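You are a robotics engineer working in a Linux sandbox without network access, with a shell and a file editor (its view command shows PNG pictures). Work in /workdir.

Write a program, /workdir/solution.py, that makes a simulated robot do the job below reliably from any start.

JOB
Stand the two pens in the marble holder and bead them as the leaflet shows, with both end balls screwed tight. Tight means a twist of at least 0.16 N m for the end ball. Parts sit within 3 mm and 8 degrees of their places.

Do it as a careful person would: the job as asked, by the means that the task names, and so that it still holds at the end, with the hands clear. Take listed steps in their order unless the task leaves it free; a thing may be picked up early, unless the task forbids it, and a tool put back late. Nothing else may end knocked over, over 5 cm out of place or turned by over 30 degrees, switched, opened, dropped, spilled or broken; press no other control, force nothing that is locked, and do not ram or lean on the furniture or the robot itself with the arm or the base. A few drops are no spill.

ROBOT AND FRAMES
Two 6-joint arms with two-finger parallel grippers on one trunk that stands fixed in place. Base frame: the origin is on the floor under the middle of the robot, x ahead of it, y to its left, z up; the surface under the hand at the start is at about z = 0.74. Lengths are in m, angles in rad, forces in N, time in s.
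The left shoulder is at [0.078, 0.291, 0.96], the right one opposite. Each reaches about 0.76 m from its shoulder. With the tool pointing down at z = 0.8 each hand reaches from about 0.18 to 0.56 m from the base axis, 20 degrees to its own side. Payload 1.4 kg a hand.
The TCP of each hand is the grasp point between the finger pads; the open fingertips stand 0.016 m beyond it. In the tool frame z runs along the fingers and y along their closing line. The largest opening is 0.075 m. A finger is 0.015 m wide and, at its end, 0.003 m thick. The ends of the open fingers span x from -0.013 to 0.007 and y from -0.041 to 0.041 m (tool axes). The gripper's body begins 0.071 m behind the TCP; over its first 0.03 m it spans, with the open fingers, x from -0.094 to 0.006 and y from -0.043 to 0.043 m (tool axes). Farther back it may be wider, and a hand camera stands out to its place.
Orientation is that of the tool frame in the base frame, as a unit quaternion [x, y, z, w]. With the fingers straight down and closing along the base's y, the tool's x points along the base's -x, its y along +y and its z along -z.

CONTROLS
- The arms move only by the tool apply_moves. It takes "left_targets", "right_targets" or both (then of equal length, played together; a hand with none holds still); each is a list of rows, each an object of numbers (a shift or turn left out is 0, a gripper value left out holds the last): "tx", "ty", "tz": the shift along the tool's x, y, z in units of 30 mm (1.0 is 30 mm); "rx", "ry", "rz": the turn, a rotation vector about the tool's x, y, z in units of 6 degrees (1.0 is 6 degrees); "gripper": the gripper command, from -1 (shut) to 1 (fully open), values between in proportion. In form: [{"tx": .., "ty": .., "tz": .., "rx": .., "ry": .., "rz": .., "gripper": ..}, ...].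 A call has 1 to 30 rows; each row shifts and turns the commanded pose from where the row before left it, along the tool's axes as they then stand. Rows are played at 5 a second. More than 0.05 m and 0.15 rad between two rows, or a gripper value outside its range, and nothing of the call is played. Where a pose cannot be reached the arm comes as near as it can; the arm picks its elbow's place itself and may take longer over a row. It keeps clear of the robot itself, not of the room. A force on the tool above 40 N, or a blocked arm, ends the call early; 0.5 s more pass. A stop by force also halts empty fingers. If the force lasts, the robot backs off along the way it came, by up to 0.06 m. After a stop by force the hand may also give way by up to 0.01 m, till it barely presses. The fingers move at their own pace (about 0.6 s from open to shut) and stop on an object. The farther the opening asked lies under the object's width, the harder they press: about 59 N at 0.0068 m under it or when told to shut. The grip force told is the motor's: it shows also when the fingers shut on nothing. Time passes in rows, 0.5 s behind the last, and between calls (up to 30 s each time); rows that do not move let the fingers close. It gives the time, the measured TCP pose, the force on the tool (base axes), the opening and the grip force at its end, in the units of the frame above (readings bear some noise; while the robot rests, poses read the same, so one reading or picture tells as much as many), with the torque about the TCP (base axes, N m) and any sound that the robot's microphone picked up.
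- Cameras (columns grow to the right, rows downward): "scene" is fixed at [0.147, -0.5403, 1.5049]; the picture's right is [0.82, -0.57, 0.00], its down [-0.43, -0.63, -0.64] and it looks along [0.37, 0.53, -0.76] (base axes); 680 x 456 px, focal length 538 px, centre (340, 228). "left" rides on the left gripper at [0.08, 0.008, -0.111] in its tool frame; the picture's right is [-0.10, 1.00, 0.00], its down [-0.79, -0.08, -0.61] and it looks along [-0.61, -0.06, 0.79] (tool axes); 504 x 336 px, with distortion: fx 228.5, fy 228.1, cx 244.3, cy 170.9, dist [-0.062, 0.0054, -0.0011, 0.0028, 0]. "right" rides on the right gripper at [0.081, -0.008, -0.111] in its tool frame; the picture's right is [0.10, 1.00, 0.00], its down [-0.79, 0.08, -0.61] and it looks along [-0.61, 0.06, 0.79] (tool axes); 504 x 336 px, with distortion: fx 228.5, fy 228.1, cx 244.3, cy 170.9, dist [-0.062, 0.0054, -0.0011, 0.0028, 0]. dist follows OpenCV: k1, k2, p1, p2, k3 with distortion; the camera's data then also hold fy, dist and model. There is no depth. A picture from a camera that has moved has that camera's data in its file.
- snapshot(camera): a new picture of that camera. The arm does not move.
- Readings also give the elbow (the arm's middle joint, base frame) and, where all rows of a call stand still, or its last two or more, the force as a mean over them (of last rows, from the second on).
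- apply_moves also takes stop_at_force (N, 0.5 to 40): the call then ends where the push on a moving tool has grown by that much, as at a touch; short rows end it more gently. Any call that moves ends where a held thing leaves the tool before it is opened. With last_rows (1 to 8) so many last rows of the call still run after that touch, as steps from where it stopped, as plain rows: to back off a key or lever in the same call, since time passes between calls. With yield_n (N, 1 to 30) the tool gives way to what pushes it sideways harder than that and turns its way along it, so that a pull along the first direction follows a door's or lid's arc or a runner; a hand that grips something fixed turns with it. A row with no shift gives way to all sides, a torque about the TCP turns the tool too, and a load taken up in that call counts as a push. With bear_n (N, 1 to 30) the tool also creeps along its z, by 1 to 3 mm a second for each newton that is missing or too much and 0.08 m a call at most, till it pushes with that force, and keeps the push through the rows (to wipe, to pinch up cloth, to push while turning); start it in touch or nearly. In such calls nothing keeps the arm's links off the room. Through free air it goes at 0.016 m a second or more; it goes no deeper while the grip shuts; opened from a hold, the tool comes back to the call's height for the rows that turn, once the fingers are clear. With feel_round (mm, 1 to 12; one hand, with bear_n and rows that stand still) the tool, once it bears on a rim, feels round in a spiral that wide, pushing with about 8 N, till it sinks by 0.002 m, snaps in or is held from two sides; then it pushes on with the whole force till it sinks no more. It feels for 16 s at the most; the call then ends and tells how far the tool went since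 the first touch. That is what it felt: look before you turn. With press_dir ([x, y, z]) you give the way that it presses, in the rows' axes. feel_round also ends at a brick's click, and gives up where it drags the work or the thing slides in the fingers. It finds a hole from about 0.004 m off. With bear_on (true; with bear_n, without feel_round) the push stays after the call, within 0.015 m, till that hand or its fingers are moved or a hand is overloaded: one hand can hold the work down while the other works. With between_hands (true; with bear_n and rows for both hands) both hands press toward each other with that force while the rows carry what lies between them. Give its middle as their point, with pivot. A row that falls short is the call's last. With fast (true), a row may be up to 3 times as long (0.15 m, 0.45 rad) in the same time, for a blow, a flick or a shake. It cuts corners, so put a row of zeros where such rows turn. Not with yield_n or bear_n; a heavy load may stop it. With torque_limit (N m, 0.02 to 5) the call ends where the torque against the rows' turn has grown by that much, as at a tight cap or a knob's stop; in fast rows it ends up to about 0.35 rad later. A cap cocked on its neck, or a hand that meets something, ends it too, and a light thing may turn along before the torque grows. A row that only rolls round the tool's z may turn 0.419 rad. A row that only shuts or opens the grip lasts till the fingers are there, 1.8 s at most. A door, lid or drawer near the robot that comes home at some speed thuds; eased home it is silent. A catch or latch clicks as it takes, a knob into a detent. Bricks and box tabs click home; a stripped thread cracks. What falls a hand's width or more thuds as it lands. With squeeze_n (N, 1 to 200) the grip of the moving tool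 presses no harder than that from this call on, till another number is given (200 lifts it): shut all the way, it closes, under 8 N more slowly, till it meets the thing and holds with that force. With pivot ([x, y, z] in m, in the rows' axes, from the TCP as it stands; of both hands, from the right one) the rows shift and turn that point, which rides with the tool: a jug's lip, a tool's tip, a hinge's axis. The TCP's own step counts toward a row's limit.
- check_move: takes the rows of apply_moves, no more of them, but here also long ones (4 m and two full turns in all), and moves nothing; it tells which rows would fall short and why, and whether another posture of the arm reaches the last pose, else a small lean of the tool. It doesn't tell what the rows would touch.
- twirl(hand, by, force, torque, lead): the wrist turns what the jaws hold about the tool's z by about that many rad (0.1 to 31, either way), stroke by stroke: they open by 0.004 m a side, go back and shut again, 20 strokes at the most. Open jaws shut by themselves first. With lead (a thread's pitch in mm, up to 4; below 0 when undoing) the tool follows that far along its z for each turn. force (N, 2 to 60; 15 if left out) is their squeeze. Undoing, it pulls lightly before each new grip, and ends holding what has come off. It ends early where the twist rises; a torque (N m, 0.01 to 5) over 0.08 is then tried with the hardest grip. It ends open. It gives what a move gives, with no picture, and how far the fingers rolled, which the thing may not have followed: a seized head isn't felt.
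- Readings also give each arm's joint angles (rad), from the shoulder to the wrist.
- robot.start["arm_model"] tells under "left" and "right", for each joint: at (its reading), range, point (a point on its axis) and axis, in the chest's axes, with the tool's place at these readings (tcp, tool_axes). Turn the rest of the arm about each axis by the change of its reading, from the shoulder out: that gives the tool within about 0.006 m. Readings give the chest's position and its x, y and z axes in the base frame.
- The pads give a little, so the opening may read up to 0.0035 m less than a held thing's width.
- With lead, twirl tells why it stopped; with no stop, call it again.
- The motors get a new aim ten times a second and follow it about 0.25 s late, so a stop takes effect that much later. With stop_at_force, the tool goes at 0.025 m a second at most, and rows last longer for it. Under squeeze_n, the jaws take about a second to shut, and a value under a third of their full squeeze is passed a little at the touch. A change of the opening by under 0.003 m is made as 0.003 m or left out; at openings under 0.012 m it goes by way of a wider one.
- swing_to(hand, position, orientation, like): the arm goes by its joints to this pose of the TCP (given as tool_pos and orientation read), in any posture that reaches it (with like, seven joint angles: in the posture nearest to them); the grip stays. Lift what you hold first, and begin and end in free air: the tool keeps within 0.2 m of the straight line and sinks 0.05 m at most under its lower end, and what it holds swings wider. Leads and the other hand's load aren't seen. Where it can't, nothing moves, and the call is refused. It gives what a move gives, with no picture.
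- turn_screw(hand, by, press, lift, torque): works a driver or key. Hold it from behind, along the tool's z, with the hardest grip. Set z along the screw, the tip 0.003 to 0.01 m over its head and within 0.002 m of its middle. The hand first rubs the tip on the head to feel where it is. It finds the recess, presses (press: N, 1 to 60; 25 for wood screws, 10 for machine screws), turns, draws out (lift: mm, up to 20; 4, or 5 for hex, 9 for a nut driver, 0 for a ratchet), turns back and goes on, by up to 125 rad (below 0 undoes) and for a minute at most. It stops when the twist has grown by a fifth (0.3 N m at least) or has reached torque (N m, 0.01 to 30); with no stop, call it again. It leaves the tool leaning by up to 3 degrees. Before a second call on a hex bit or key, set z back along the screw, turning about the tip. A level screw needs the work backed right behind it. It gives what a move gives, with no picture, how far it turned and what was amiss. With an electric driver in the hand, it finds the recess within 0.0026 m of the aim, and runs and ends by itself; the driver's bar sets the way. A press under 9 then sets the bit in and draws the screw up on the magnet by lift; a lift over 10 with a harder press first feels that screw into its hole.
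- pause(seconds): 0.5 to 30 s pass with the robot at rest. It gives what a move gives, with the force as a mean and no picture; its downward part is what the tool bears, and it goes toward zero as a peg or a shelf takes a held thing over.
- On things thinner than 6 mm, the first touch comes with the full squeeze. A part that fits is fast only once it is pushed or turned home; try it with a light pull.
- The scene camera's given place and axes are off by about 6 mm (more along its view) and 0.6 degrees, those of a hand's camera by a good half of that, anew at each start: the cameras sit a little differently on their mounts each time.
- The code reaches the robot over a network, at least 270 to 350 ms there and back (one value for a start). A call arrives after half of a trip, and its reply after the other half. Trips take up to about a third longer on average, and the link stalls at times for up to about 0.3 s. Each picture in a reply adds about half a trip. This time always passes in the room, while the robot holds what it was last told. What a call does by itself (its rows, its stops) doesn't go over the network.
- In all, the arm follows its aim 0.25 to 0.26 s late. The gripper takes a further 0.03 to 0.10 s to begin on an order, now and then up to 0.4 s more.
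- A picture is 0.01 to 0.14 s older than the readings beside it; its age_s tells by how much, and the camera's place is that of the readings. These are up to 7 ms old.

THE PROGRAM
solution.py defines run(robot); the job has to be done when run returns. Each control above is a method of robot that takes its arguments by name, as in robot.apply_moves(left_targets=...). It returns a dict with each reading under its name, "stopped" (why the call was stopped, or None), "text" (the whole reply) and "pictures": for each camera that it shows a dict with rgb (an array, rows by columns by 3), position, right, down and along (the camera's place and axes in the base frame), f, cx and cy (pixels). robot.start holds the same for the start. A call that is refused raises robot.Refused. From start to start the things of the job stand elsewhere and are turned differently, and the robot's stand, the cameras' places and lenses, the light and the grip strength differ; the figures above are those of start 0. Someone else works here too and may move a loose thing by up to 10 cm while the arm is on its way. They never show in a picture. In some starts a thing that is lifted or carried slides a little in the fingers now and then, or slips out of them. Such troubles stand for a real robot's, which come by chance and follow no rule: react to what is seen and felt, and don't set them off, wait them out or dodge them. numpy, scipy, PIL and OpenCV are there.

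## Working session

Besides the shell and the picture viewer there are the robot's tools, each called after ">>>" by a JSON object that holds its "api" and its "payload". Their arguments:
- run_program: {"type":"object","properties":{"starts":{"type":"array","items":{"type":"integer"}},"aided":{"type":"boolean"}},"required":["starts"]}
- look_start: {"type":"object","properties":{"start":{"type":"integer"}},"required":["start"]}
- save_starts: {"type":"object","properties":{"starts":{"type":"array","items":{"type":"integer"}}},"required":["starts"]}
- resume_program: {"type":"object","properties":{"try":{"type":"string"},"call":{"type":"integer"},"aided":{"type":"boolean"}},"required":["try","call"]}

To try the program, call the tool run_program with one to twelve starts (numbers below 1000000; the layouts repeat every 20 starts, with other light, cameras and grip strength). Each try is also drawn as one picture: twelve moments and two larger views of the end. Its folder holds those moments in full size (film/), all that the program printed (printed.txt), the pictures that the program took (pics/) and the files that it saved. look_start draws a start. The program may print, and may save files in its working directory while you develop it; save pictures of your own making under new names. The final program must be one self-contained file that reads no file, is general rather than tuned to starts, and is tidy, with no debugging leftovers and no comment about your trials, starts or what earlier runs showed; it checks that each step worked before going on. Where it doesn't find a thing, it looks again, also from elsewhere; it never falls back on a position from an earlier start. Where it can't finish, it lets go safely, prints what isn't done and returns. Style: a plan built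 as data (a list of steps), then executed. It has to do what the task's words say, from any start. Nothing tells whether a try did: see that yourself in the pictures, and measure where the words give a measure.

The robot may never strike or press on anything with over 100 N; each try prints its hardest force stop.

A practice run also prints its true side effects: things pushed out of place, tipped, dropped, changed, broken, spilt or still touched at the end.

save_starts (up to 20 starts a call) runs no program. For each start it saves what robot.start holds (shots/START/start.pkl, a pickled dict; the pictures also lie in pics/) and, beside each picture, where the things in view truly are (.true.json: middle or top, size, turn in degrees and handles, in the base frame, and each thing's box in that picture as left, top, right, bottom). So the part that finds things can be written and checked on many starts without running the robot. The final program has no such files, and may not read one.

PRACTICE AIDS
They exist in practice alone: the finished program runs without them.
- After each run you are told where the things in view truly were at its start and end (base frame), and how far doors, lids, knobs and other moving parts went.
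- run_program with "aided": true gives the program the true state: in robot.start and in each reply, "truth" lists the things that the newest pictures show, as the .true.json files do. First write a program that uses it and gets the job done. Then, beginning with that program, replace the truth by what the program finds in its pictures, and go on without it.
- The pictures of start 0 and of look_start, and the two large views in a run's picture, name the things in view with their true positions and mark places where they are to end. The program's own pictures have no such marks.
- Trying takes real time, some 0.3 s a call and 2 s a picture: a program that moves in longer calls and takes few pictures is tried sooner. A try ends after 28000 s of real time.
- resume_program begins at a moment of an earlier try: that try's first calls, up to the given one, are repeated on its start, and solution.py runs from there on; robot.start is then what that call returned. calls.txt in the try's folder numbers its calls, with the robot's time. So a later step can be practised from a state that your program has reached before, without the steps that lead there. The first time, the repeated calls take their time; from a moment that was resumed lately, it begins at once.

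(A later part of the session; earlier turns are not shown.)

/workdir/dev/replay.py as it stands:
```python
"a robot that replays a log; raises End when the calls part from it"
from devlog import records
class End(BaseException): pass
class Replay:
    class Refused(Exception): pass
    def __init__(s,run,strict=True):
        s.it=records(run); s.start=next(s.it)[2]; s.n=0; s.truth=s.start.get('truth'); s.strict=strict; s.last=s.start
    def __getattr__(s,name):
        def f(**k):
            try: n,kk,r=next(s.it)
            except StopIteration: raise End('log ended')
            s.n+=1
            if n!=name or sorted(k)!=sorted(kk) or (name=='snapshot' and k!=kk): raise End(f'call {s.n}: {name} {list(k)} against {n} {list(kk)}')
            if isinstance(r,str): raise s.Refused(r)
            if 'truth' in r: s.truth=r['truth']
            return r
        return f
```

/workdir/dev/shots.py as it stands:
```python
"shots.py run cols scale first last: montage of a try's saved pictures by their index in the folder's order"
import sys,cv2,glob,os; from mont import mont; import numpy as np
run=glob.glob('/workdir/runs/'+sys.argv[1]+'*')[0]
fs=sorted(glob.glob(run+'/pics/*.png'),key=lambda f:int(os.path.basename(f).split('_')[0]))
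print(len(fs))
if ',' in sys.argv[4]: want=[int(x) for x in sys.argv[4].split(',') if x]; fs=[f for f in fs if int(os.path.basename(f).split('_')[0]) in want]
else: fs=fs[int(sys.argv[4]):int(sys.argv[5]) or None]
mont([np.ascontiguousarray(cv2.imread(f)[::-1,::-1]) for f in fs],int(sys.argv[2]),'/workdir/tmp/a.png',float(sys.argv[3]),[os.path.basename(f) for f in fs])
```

View /workdir/tmp/a.png

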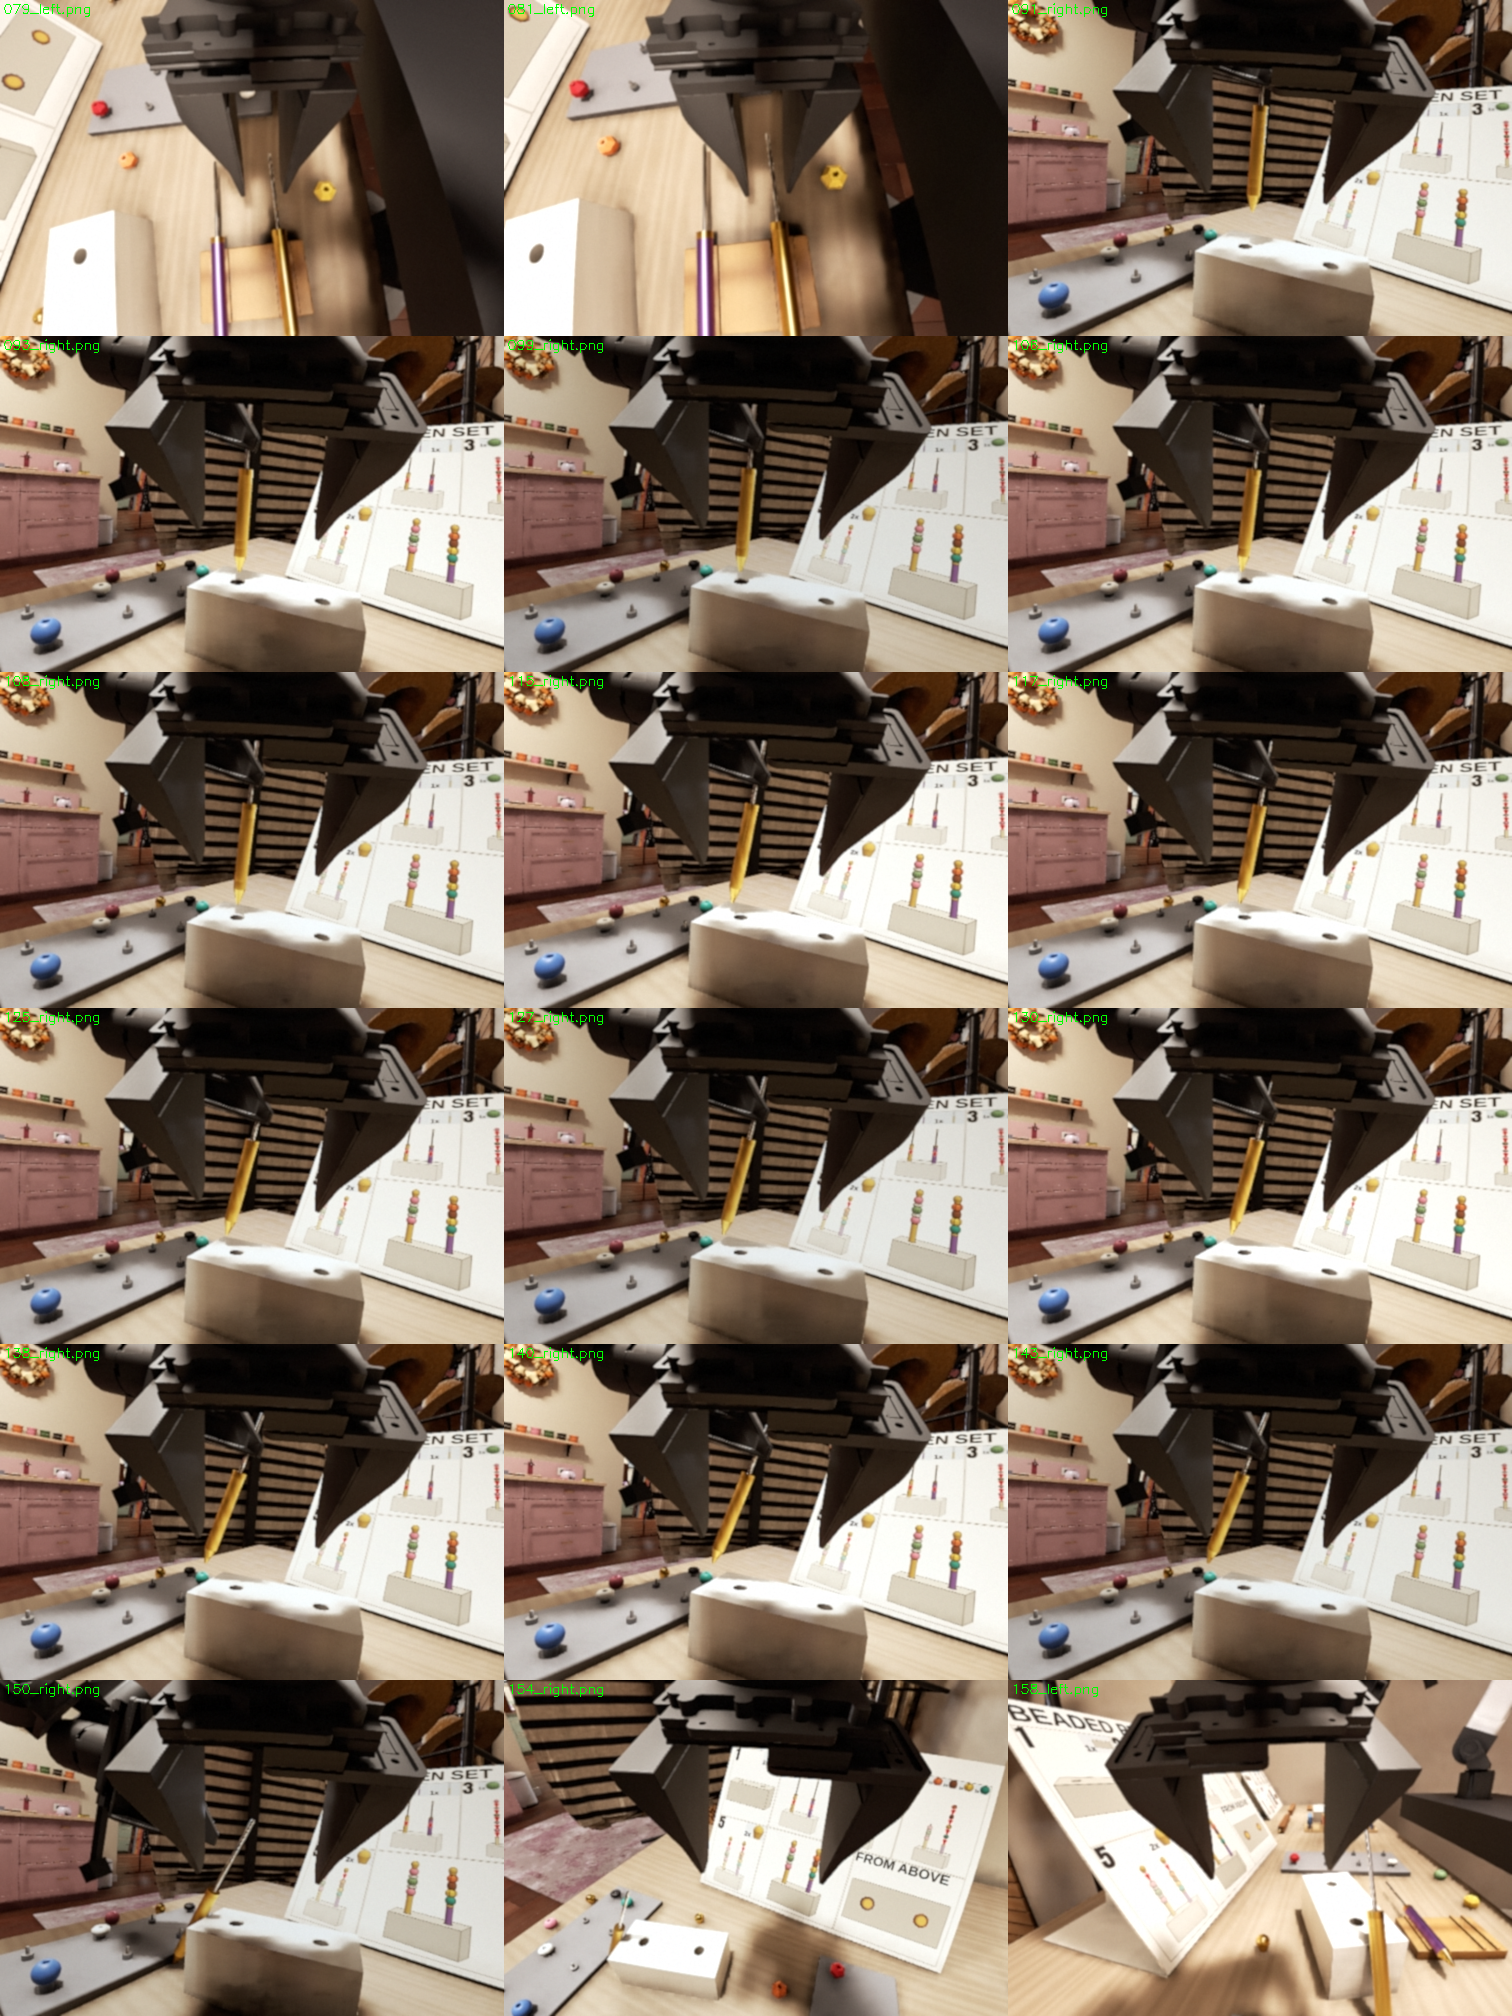

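```bash
cd /workdir/runs; python3 - <<'E'
import glob,collections
c=collections.Counter(); bad=[]
for f in sorted(glob.glob('0[2-5]*/notes.txt')):
    n=None; cur=[]
    for l in list(open(f))+[' STEP end']:
        if ' STEP ' in l:
            if cur: c[len(cur)]+=1; bad+= [(f.split('/')[0],cur)]*(len(cur)>1)
            cur=[]
        if ' inserted ' in l: cur.append(l.split()[0]+':'+l.split('inserted ')[1].split()[0])
print(c)
for b in bad: print(b)
E
cat ../dev/shim.py; cat ../dev/devlog.py | head -80
```

```text
Counter({1: 81, 4: 3, 2: 1})
('045_start105', ['98:34.5', '105:45', '113:32.4', '119:3.46'])
('045_start105', ['148:50.2', '158:50.5', '165:36.6', '171:4.63'])
('047_start145', ['136:16.5', '143:22.4', '150:53.4', '161:4.81'])
('049_start165', ['120:49.2', '130:0.283'])
"runs the built program with a log of all calls, its notes saved, and a checkpoint before each step"
import sys; sys.path[:0]=['/workdir/dev']
import numpy as np, time, traceback, pickle, glob
import prog
from devlog import Logged
def fmt(w):
    if isinstance(w,(float,np.floating)): return '%.3g'%w
    if isinstance(w,np.ndarray): return '['+' '.join('%.4g'%round(float(x),3 if np.abs(w).max()<1.01 else 1) for x in w.ravel())+']'
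    return str(w)
def run(robot,resume=None,last=99,hook=None,cases=True):
    r=Logged(robot); f=open('notes.txt','w'); t0=time.process_time()
    def note(*w): w[0] is None or f.write('%d %.0f '%(r.n,r.clock)+' '.join(map(fmt,w))+'\n'); f.flush()
    prog.note=note
    prog.print=lambda *a:(print(*[str(x)[:90] for x in a]),note('PRINT',*[str(x)[:110] for x in a]))
    attempt=prog.Job.attempt; plan=list(prog.PLAN); first=0
    if resume:
        first=resume[1]; job,r.n=pickle.load(open('/workdir/runs/%s/step%02d.pk'%resume,'rb')); job.motion.robot=r
        prog.Job.__new__=lambda cls,*a:job
        prog.Job.__init__=lambda *a:None
    prog.PLAN[:]=plan[first:last+1]; count=[first]
    def wrapped(s,step):
        s.tidy_up(); s.motion.robot=None; pickle.dump((s,r.n),open('step%02d.pk'%count[0],'wb')); s.motion.robot=r
        note('CHECKPOINT',count[0],'cpu %.0f'%(time.process_time()-t0)); count[0]+=1
        if hook: hook(s,count[0]-1)
        return attempt(s,step)
    prog.Job.attempt=wrapped
    snap=prog.Job.snap
    def snapped(s,arm):
        v=snap(s,arm); who=sys._getframe(1)
        while who.f_code.co_name.startswith('<'): who=who.f_back
        if cases and who.f_code.co_name not in('survey','look'):
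            class P(pickle.Pickler):
                def persistent_id(p,o): return 0 if (isinstance(o,prog.View) and o is not v) or o is r else None
            P(open('case%04d.pk'%r.n,'wb')).dump(dict(job=s,view=v,who=who.f_code.co_name,step=plan[count[0]-1].arguments,truth=r.truth))
        return v
    prog.Job.snap=snapped
    try: prog.run(r)
    except Exception: open('error.txt','w').write(traceback.format_exc()); print(traceback.format_exc()[-250:])
    note('END cpu %.0f'%(time.process_time()-t0))
import pickle,os
class Logged:
    "records every call for offline replay"
    def __init__(s,robot):
        s._r=robot; s.start=robot.start; s.Refused=robot.Refused; s._f=open('log.pk','wb'); s.n=0; s.clock=0; s.last=robot.start; s.truth=robot.start.get('truth'); s._put(('start',{},robot.start))
    def _put(s,x): pickle.dump(x,s._f); s._f.flush()
    def __getattr__(s,name):
        def f(**k):
            s.n+=1
            try: r=getattr(s._r,name)(**k)
            except s._r.Refused as e: s._put((name,k,str(e))); raise
            s._put((name,k,r))
            s.clock=r.get('clock',s.clock)
            if 'truth' in r: s.truth=r['truth']
            return r
        return f
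def records(run):
    with open(f'/workdir/runs/{run}/log.pk','rb') as f:
        while True:
            try: yield pickle.load(f)
            except (EOFError,pickle.UnpicklingError): return
```

```bash
cd /workdir; cat src/p2a_view.py src/p3_calib.py; sed -n 296,320p src/p5_plan.py
```

```text
# ----------------------------------------------------------------------------------------------
# Pictures
# ----------------------------------------------------------------------------------------------

# In the tool frame, with y counted from the pad: a finger's corners, its outline in the hand's own
# picture, and the corners of its end.
FINGER_CORNERS = np.array([[0.006, 0.003, 0.016], [0.006, 0, 0.016], [-0.007, 0, 0.016],
                           [0.006, 0.027, -0.052], [0.006, 0.027, -0.08], [0.006, 0, -0.08],
                           [-0.03, 0, -0.02], [-0.09, 0, -0.06]])
PALM_CORNERS = np.array([[0.006, y, z] for y in (-0.05, 0.05) for z in (-0.06, -0.11)])
FINGER_OUTLINE = np.array([[5.2, 23.6, -49.0], [5.2, 8.4, -11.3], [5.2, 3.8, 15.0], [5.2, 2.6, 16.6],
                           [-4.5, 0, 14.5], [-15.2, 0, 0.7], [-36.2, 0, -31.3]]) / 1000
FINGER_END = np.array([[6, 0, 14.3], [6, 2.3, 14.3], [-4, 0, 14.3], [-4, 3.8, 14.3],
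                       [6, 0, -11], [6, 7, -11], [-22.5, 0, -11], [-22.5, 12, -11]]) / 1000

PIXEL = 1 / 228

# Log colours to redness, blueness and lightness. Lightness counts less, as shadows change it.
TO_TONE = np.array([[1, -1, 0], [0, -1, 1], [0.12, 0.16, 0.07]], np.float32)
BLACK_LEVEL, SHADE_PIVOT = np.float32(16), 850
SHADE_POWERS = np.geomspace(6, 0.6, 24)[:, None]**[0.94, 1.0, 1.06]


def climb(score, start, steps, rounds=5, first=2):
    """The best point of a vectorised score, and its value, searched on ever finer grids."""
    best, steps = np.array(start, float), np.array(steps, float)
    for reach in [first] + [2 if len(steps) < 4 else 1] * rounds:
        options = best + np.stack(grid(*[np.arange(-reach, reach + 1)] * len(steps)), -1) * steps
        values = np.concatenate([score(part) for part in np.array_split(options, len(options) // 300 + 1)])
        best, steps = options[np.argmax(values)], steps * (0.4 if len(steps) < 4 else 0.65)
    return best, values.max()


def circle(count):
    return level(np.arange(count) * 2 * np.pi / count)


def pick_pixels(image, pixels):
    """The image's values at these pixel positions; zero outside it."""
    flat = np.zeros(((pixels.size // 2048 + 1) * 1024, 2), np.float32)
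    flat[:pixels.size // 2] = pixels.reshape(-1, 2)
    values = cv2.remap(image, flat.reshape(-1, 1024, 2), None, cv2.INTER_LINEAR)
    values = values.reshape((-1,) + image.shape[2:])[:pixels.size // 2]
    return values.reshape(pixels.shape[:-1] + image.shape[2:])


class View:
    """A picture from a hand camera, with the readings at which it was taken."""

    def __init__(self, arm, other, picture):
        self.arm, self.q, self.width = arm, arm.q.copy(), arm.width
        middles, radii = other.balls(other.true_chain(other.q), other.width)
        load = np.arange(len(other.load)) + 2 * len(FINGER_BALLS) + len(PALM_BALLS)
        self.other_arm = np.delete(middles, load, 0), np.delete(radii, load)
        self.rgb = np.ascontiguousarray(picture["rgb"], np.uint8)
        self.focal = np.array([picture["f"], picture["fy"]], np.float32)
        self.middle = np.array([picture["cx"], picture["cy"]], np.float32)
        self.distortion = [float(k) for k in picture["dist"]]
        self.place()

    def place(self):
        self.eye, self.axes = self.arm.camera(self.q)

    def pixels(self, local):
        """Pixel positions of points given in the camera's own frame."""
        x, y, z = np.moveaxis(local.astype(np.float32), -1, 0)
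        behind = z < 0.3 * (np.abs(x) + np.abs(y))
        z = np.where(behind, np.float32(1), z)
        x, y = np.where(behind, np.float32(3), x / z), y / z
        k1, k2, p1, p2, k3 = self.distortion
        r2 = x * x + y * y
        scale = 1 + r2 * (k1 + r2 * (k2 + r2 * k3)) + 2 * (p1 * y + p2 * x)
        return np.stack([x * scale + p2 * r2, y * scale + p1 * r2], -1) * self.focal + self.middle

    def project(self, points):
        return self.pixels((points - self.eye) @ self.axes)

    def ray_to(self, points):
        return unit((points - self.eye) @ self.axes)

    @cached_property
    def open_area(self):
        """1 where the own hand leaves the picture free, else 0."""
        point, lens = self.arm.mount()
        area = np.ones(self.rgb.shape[:2], np.uint8)
        finger = FINGER_CORNERS + [0, self.width / 2, 0]
        for corners in (finger, finger * [1, -1, 1], PALM_CORNERS):
            outline = self.pixels((corners - point) @ lens).round().astype(np.int32)
            cv2.fillConvexPoly(area, cv2.convexHull(outline), 0)
        return cv2.erode(area, np.ones((3, 3), np.uint8), borderValue=0)

    @cached_property
    def clear_area(self):
        """Like open_area, but also without the other arm."""
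        area = self.open_area.copy()
        middles, radii = self.other_arm
        rims = middles[:, None] + 1.2 * radii[:, None, None] * (circle(8) @ self.axes.T)
        for rim in rims[(((rims - self.eye) @ self.axes)[..., 2] > 0.4 * norm(rims - self.eye)).all(-1)]:
            cv2.fillConvexPoly(area, cv2.convexHull(self.project(rim).round().astype(np.int32)), 0)
        return area

    def shows(self, points, screens=()):
        """Which points are in the picture and hidden neither by an arm nor by one of the boxes."""
        seen = np.array(pick_pixels(self.clear_area, self.project(points)) > 0)
        for box in screens:
            seen[seen.copy()] = ~box.hides(self.eye, points[seen])
        return seen

    def tones(self, blur):
        """The picture in tones, counted from that of the table."""
        return cv2.GaussianBlur(self.tone_of(self.rgb), (0, 0), blur)

    def tone_of(self, colours):
        return np.log(colours + BLACK_LEVEL) @ TO_TONE.T - self.arm.table_tone

    def shades(self, tone):
        """The tones that a thing of this tone takes on, from deep shade to glaring light."""
        colour = np.maximum(np.exp(np.linalg.solve(TO_TONE, tone + self.arm.table_tone)) - BLACK_LEVEL, 1)
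        return self.tone_of(SHADE_PIVOT * (colour / SHADE_PIVOT)**SHADE_POWERS)

    @cached_property
    def sharp(self):
        return self.tones(0.6)

    def forget(self):
        """Drop the picture itself; the readings stay for the calibration."""
        for name in ("rgb", "open_area", "clear_area", "sharp"):
            self.__dict__.pop(name, None)


def fit_mount(views):
    """How far the camera sits from its given place, told by the outline of the open fingers."""
    view = views[0]
    point, lens = view.arm.mount_read
    share = np.linspace(0.05, 0.95, 10)[:, None]
    edges, outward = [], []
    for side in (1, -1):
        corners = (FINGER_OUTLINE + [0, view.width / 2, 0]) * [1, side, 1] - point
        for a, b in zip(corners, corners[1:]):
            along = unit(view.pixels(b @ lens) - view.pixels(a @ lens))
            edges += list(a + share * (b - a))
            outward += [side * along[::-1] * [-1, 1]] * len(share)
    backdrop = np.percentile([v.rgb.mean(-1) for v in views], 70, axis=0).astype(np.float32)
    shift = np.zeros(3)
    for blur, step, reach in ((3.0, 0.002, 7), (1.0, 0.0005, 3)):
        slope = np.dstack(np.gradient(cv2.GaussianBlur(backdrop, (0, 0), blur))[::-1])
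        shift = climb(lambda shifts: dot(pick_pixels(slope, view.pixels((edges - shifts[:, None]) @ lens)),
                                         outward).mean(-1), shift, [step] * 3, 3, reach)[0]
    return shift


def edge_score(view, points, normals, gap=1.0, weights=1.0, paired=False):
    """How sharply the tone changes across an outline, given as points and normals in space.

    If its two halves are paired as the sides of something long, the weaker side counts for both.
    """
    rays = points - view.eye
    across = normals - rays * (dot(normals, rays) / dot(rays, rays))[..., None]
    across = unit(across) * (norm(rays) * PIXEL * gap)[..., None]
    inner, outer = (pick_pixels(view.sharp, view.project(points + way)) for way in (-across, across))
    step = norm(inner - outer)
    if paired:
        step = 0.2 * step + 0.8 * np.minimum(step, np.roll(step, step.shape[-1] // 2, -1))
    return (weights * step / (step + 0.2)).mean(-1)


def solid_outline(profile, axis, toward, count=32):
    """The outline of a small convex solid of revolution seen from a direction, about its middle."""
    ways = circle(count) @ frame_along(toward).T
    along = (axis @ ways.T)[..., None]
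    support = (along * profile[:, 0] + np.sqrt(np.maximum(1 - along**2, 0)) * profile[:, 1]).max(-1)
    reach = support[..., None, :] / np.maximum(ways @ ways.T, 1e-3)
    return reach.min(-1)[..., None] * ways, ways[reach.argmin(-1)]


def measure(view, middle, outline, search, weights=1.0):
    """Shift an outline across the line of sight to where it fits best. Gives that place and the fit."""
    points, normals = outline
    across = frame_along(unit(view.eye - middle))[:, :2].T
    step = 0.7 * PIXEL * norm(view.eye - middle)
    shift, fit = climb(lambda shifts: edge_score(
        view, middle + (shifts @ across)[:, None] + points, normals, weights=weights),
        [0, 0], [step, step], 2, int(search / step) + 1)
    return middle + shift @ across, fit


# ----------------------------------------------------------------------------------------------
# Calibration
# ----------------------------------------------------------------------------------------------


@dataclass(eq=False)
class Mark:
    """A point of the scene that pictures are tied to, with where it is expected and how surely."""
    place: np.ndarray
    expected: np.ndarray
    spread: tuple
    sightings: list = field(default_factory=list)


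class Calibration:
    """Fits the arms' errors and the places of the marks to everything that has been sighted."""

    def __init__(self, arms):
        self.arms = arms
        self.views = []
        self.marks = []
        self.size = 2 * len(ERROR_SPREAD)

    def sight(self, views, rays, points):
        """Arm.sight for rays from pictures of both arms."""
        miss, by_point = np.zeros((len(rays), 2)), np.zeros((len(rays), 2, 3))
        by_error = np.zeros((len(rays), 2, 2, len(ERROR_SPREAD)))
        for i, arm in enumerate(self.arms):
            own = np.array([view.arm is arm for view in views])
            if own.any():
                miss[own], by_point[own], by_error[own, :, i] = arm.sight(
                    np.array([view.q for view in views])[own], rays[own], points[own])
        return miss, by_point, by_error.reshape(len(rays), 2, -1)

    def correct(self, matrix, slope):
        """One Gauss-Newton step. The first unknowns are the errors; the steps of the others are returned."""
        spread = np.tile(ERROR_SPREAD, 2)
        matrix[:self.size, :self.size] += np.diag(spread**-2)
        slope[:self.size] += np.concatenate([a.error - a.expected_error for a in self.arms]) / spread**2
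        step = -np.linalg.solve(matrix, slope)
        for arm, part in zip(self.arms, np.split(step[:self.size], 2)):
            arm.error += part
        for view in self.views:
            view.place()
        return step[self.size:]

    def bootstrap(self, views):
        """Draw blobs of like tone from different pictures together, and make marks of them."""
        found = [(view, *blob) for view in views for blob in zip(*find_blobs(view))]
        owners, rays, tones, strengths = (np.array(column) for column in zip(*found))
        trust = np.minimum(strengths, 0.3)**2
        alike = (np.exp(-(norm((tones[:, None] - tones) * [1, 1, 0.5]) / 0.25)**2)
                 * np.sqrt(np.outer(trust, trust)) / 0.09 * (owners[:, None] != owners))
        for radius in np.geomspace(0.035, 0.003, 25):
            ways = np.array([view.axes @ ray for view, ray in zip(owners, rays)])
            eyes = np.array([view.eye for view in owners])
            ground = eyes + ways * ((0.752 - eyes[:, 2]) / ways[:, 2])[:, None]
            _, by_point, by_error = self.sight(owners, rays, ground)
            moves = -np.linalg.solve(by_point[..., :2], by_error)
            pull = alike * np.exp(-0.5 * (norm(ground[:, None] - ground) / radius)**2)
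            shared = pull / np.sqrt(np.outer(pull.sum(1) + 1, pull.sum(1) + 1))
            web = (np.diag(shared.sum(1)) - shared) / radius**2
            self.correct(sum(moves[:, k].T @ web @ moves[:, k] for k in (0, 1)),
                         sum(moves[:, k].T @ web @ ground[:, k] for k in (0, 1)))
        free = np.ones(len(ground), bool)
        for seed in np.argsort(-pull.sum(1)):
            group = np.flatnonzero(free & (alike[seed] > 0.03) & (norm(ground - ground[seed]) < 0.007))
            if free[seed] and len(group) >= 3:
                group = np.r_[seed, group]
                free[norm(ground - ground[seed]) < 0.012] = False
                place = ground[group].mean(0)
                self.marks.append(Mark(place, place, (0.03, 0.03, 0.008),
                                       [(owners[i], rays[i], 1.0) for i in group[1:]]))
        return self.adjust(6)

    def adjust(self, rounds=2):
        """Bundle adjustment, robust to wrong sightings. Returns the median miss in pixels."""
        index, views, rays, spread = (np.array(column) for column in zip(*(
            (i, *sighting) for i, mark in enumerate(self.marks) for sighting in mark.sightings)))
        expected = np.array([mark.expected for mark in self.marks])
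        firmness = np.ravel([mark.spread for mark in self.marks])**-2
        for _ in range(rounds):
            places = np.array([mark.place for mark in self.marks])
            miss, by_point, by_error = self.sight(views, rays, places[index])
            by_marks = np.zeros((len(rays), 2, len(places), 3))
            by_marks[np.arange(len(rays)), :, index] = by_point
            weight = 1 / np.hypot(spread * PIXEL, norm(miss) / 1.5)
            rows = np.dstack([by_error, by_marks.reshape(len(rays), 2, -1)]) * weight[:, None, None]
            rows = rows.reshape(2 * len(rays), -1)
            matrix, slope = rows.T @ rows, rows.T @ (miss * weight[:, None]).ravel()
            matrix[self.size:, self.size:] += np.diag(firmness)
            slope[self.size:] += (places - expected).ravel() * firmness
            for mark, step in zip(self.marks, self.correct(matrix, slope).reshape(-1, 3)):
                mark.place = mark.place + step
        return np.median(norm(miss)) / PIXEL
        options = []
        for arm in self.arms:
            later = self.insertion_costs(arm, hole, attitude(*grid(HEADINGS, PEN_PITCHES)))
            later = dict(zip(PEN_PITCHES, later.reshape(len(HEADINGS), -1).min(0)))
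            options += [replace(grasp, cost=grasp.cost + later[pitch]) for grasp, pitch in self.pen_grasps(arm, pen)]
        return cheapest(options)

    def screwing(self, pen):
        """The hold on a standing pen's barrel that leaves the other hand the longest stroke."""
        options, obstacles = [], self.scene.obstacles(pen)
        headings, pitches = degrees_from(-180, 175, 5), degrees_from(0, 60, 10)
        turning, (heading, slope) = attitude(*grid(headings, pitches)), grid(HEADINGS, HOLD_PITCHES)
        holding, along = attitude(heading, slope), barrel_grip(slope)
        ball, barrel = pen.at(BALL_LOOSE) - turning @ BALL_SPOT, pen.at(along[:, None]) - holding @ BARREL_SPOT
        for arm in self.arms:
            other = self.motion.other(arm)
            holds = self.costs(other, barrel, holding, approach(holding, 0.045), BARREL_OPENING, obstacles)
            holds += 3 * (HOLD_PITCHES.max() - slope)
            turns = self.costs(arm, ball, turning, rises(-0.004, -0.002, 0.03), BALL_OPENING, obstacles)
            able = np.flatnonzero(turns < 0.9)
            q = arm.joints_for(ball[able], turning[able])[0]
            for i in np.argsort(holds)[:min(30, np.isfinite(holds).sum()) if len(able) else 0]:
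                room = np.zeros(len(turning))
                room[able] = arm.self_clearance(q, BALL_OPENING, other, other.joints_for(barrel[i], holding[i])[0],
                                                2 * BARREL_RADIUS)
```

```bash
cd /workdir/runs; grep -h "Trouble" 0[3-5]*/printed.txt | sed 's/[0-9]\+/N/g' | cut -c1-90 | sort | uniq -c | sort -rn | head -50; grep -l "left the tool\|does not hold" 0[2-5]*/printed.txt; cat ../dev/t109.py
```

```text
     21 Trouble: the right arm falls short.
     21 Trouble: the end ball is out of reach.
     17 Trouble: the left arm has no clear way.
     11 Trouble: the left arm cannot reach along the line.
     11 Trouble: the fingers met something on the way down.
     10 Trouble: the left arm falls short.
      9 Trouble: the right arm cannot reach along the line.
      9 Trouble: it is nowhere to be seen.
      8 Trouble: the right arm has no clear way.
      5 Trouble: the teal round is out of reach.
      5 Trouble: the part is no longer where it was.
      5 Trouble: the green melon is no longer where it was.
      5 Trouble: the gold pen is out of reach.
      4 Trouble: the target is not where it was.
      4 Trouble: the purple pen is out of reach.
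      4 Trouble: the left hand does not hold the end ball.
      3 prog.Trouble: the left arm has no clear way
      3 Trouble: the target is not where it was
      3 Trouble: the orange hexagon is out of reach.
      3 Trouble: the orange hexagon cannot be made out.
      3 Trouble: the left arm has no clear way
      3     raise Trouble(f"the {arm.name} arm has no clear way")
      2 Trouble: the right hand does not hold the end ball.
      2 Trouble: the right arm stopped: out of reach.
      2 Trouble: the purple pen cannot be made out.
      2 Trouble: the pink round is not on the gold pen.
      2 Trouble: the orange hexagon is no longer where it was.
      2 Trouble: the left hand missed the purple pen's end ball.
      2 Trouble: the end ball will not stand upright.
      2 Trouble: the brown barrel is no longer where it was.
      1 prog.Trouble: the right arm stopped: stopped in row N (right hand): the held thing left th
      1 Trouble: the yellow hexagon is no longer where it was.
      1 Trouble: the teal round is no longer where it was.
      1 Trouble: the right hand has no room to turn.
      1 Trouble: the right hand does not hold the purple: it is N.N mm open
      1 Trouble: the right hand does not hold the pink round.
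      1 Trouble: the right arm stopped in row N (right hand): the held thing left the tool; the co
      1 Trouble: the pink round is no longer where it was.
      1 Trouble: the pink round does not go onto the rod
      1 Trouble: the orange hexagon is not on the purple pen.
      1 Trouble: the orange hexagon does not go onto the rod.
      1 Trouble: the orange hexagon does not go onto the rod
      1 Trouble: the left hand missed the gold pen's end ball
      1 Trouble: the left arm stopped in row N (left hand): the held thing left the tool; the comm
      1 Trouble: the left arm stopped in row N (left hand): the force on the tool passed its limit
      1 Trouble: the gold pen's end ball sticks before it is home.
      1 Trouble: the gold pen keeps turning in the fingers.
      1 Trouble: the gold pen does not stand in the holder.
      1     raise Trouble(f"the {arm.name} arm stopped: {reply['stopped'] or 'out of reach'}")
037_start12/printed.txt
041_start9/printed.txt
045_start105/printed.txt
050_start203/printed.txt
051_start201/printed.txt
051_start218/printed.txt
054_start227/printed.txt
from t16 import *
import prog; prog.note=lambda *a:None
for run in RUNS[int(sys.argv[1])::2]:
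    O=surveyed(run); S=O.scene; P=O.planner; P.begin_anew(); t0=time.time(); out=[]
    left=1 if S.holder.axes[1,0]>0 else -1
    for nm,h in(('gold',left),('purple',-left)): S.pens[nm].hole=h; S.pens[nm].beads=['pink round']*2; S.set_holder(S.holder_pose())
    for b in S.needed_beads():
        th=P.threading_pitches(S.pens['purple' if b.name.split()[0] in 'teal yellow brown orange' else 'gold'],b.name)
        g=P.bead_grasp(b,b.middle,th)
        if not g or g.cost>1.6:
            t=P.transfer(b,th)
            out.append(b.name+(' D%.1f'%g.cost if g else '')+(' T%s%.1f'%(t.pick.arm.name[0],t.cost) if t else ' STUCK'))
    print(int(run.split('start')[1])%20,' | '.join(out),'t%.1f'%(time.time()-t0),flush=True)
```

```bash
cd /workdir/dev; cat t16.py; cat ../runs/054_start227/printed.txt; cut -c1-100 ../runs/054_start227/calls.txt | sed -n 60,125p | awk '{printf "%s ",$0} END{print ""}'; ls ../runs/054_start227/pics | grep png | sort -n | sed -n 24,56p | tr '\n' ' '
```

```text
from sv import *
from replay import *
def surveyed(run):
    f=f'/workdir/tmp/obs_{run}.pk'
    if os.path.exists(f): O=pickle.load(open(f,'rb')); return O
    O=Observer(Replay(run)); O.survey(); O.motion.robot=None; pickle.dump(O,open(f,'wb')); return O
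if __name__=='__main__':
  for run in RUNS[int(sys.argv[1])::2]:
    O=surveyed(run); S=O.scene; P=O.planner; t0=time.time(); out=[]
    left=1 if S.holder.axes[1,0]>0 else -1
    for n,h in(('gold',left),('purple',-left)):
        pen=S.pens.pop(n); g=P.pen_grasp(pen,h); out.append('%s %.1f'%(g.arm.name[0],g.cost) if g else 'NONE'); pen.hole=h; S.pens[n]=pen; S.set_holder(S.holder_pose())
    for n,names in(('gold',['pink round','white disc','green melon','white disc','pink round']),('purple',['teal round','yellow hexagon','brown barrel','orange hexagon']),('gold',['end ball']),('purple',['end ball'])):
        pen=S.pens[n]
        for name in names:
            b=[b for b in S.beads if b.name==name]
            if not b: out.append('?'+name); continue
            b=b[0]; th=[P.threading_pitches(a,pen,name) for a in O.arms]; g=P.bead_grasp(b,th)
            out.append('%s%d %.1f'%(g.arm.name[0],np.degrees(np.arccos(-g.axes[2,2])*np.sign(-g.axes[2,0]))+.5,g.cost) if g else 'NONE'+str(b.middle[:2])); S.beads.remove(b); pen.beads.append(name)
    print(run[-2:],'|'.join(out),'t%.1f'%(time.time()-t0))
Trouble: the left arm stopped in row 3 (left hand): the held thing left the tool; the commanded pose is now the measured one.
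Trouble: the gold pen keeps turning in the fingers.
Both pens stand beaded in the holder, with their end balls tight.
60 133.0 s apply_moves 61 134.1 s apply_moves 62 135.2 s apply_moves 63 136.2 s apply_moves 64 137.5 s apply_moves 65 139.0 s apply_moves 66 140.7 s apply_moves 67 142.0 s pause 68 143.3 s apply_moves 69 147.7 s apply_moves 70 151.4 s apply_moves 71 151.7 s snapshot 72 155.0 s apply_moves 73 155.3 s snapshot 74 159.0 s apply_moves 75 162.5 s apply_moves 76 163.9 s apply_moves 77 164.2 s snapshot 78 166.8 s apply_moves 79 167.1 s snapshot 80 169.8 s apply_moves 81 170.1 s snapshot 82 174.0 s apply_moves 83 178.6 s apply_moves 84 178.9 s snapshot 85 183.9 s apply_moves 86 185.3 s apply_moves 87 189.8 s apply_moves 88 190.9 s apply_moves 89 191.2 s snapshot 90 193.9 s apply_moves 91 194.2 s snapshot 92 196.3 s apply_moves 93 197.3 s apply_moves 94 198.4 s apply_moves 95 199.7 s apply_moves 96 201.2 s apply_moves 97 202.7 s apply_moves 98 210.0 s apply_moves 99 211.2 s apply_moves 100 214.7 s apply_moves 101 215.1 s snapshot 102 219.2 s apply_moves 103 221.8 s apply_moves 104 225.5 s apply_moves 105 225.8 s snapshot 106 230.1 s apply_moves 107 232.8 s apply_moves 108 236.3 s apply_moves 109 236.6 s snapshot 110 238.2 s pause 111 242.6 s apply_moves 112 246.1 s apply_moves 113 249.8 s apply_moves 114 250.2 s snapshot 115 254.1 s apply_moves 116 260.8 s apply_moves 117 263.0 s apply_moves 118 264.4 s apply_moves 119 265.7 s apply_moves 120 266.9 s apply_moves 121 268.6 s apply_moves 122 270.0 s apply_moves 123 272.9 s apply_moves 124 274.3 s apply_moves 125 274.7 s snapshot 
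059_right.png 062_right.png 066_left.png 071_left.png 073_left.png 090_right.png 092_right.png 097_left.png 099_left.png 101_left.png 105_right.png 111_left.png 114_left.png 125_right.png 130_right.png 135_right.png 141_right.png 153_left.png 156_left.png 160_left.png 162_left.png 172_right.png 176_right.png 183_right.png 187_right.png 191_left.png 196_left.png 198_left.png 213_right.png 216_right.png 218_right.png 223_right.png 227_right.png 
```

```bash
cd /workdir/dev; python3 shots.py 054_start227 4 0.75 71,73,90,92,105,111,114,125,130,135,141,153
```

```text
238
```

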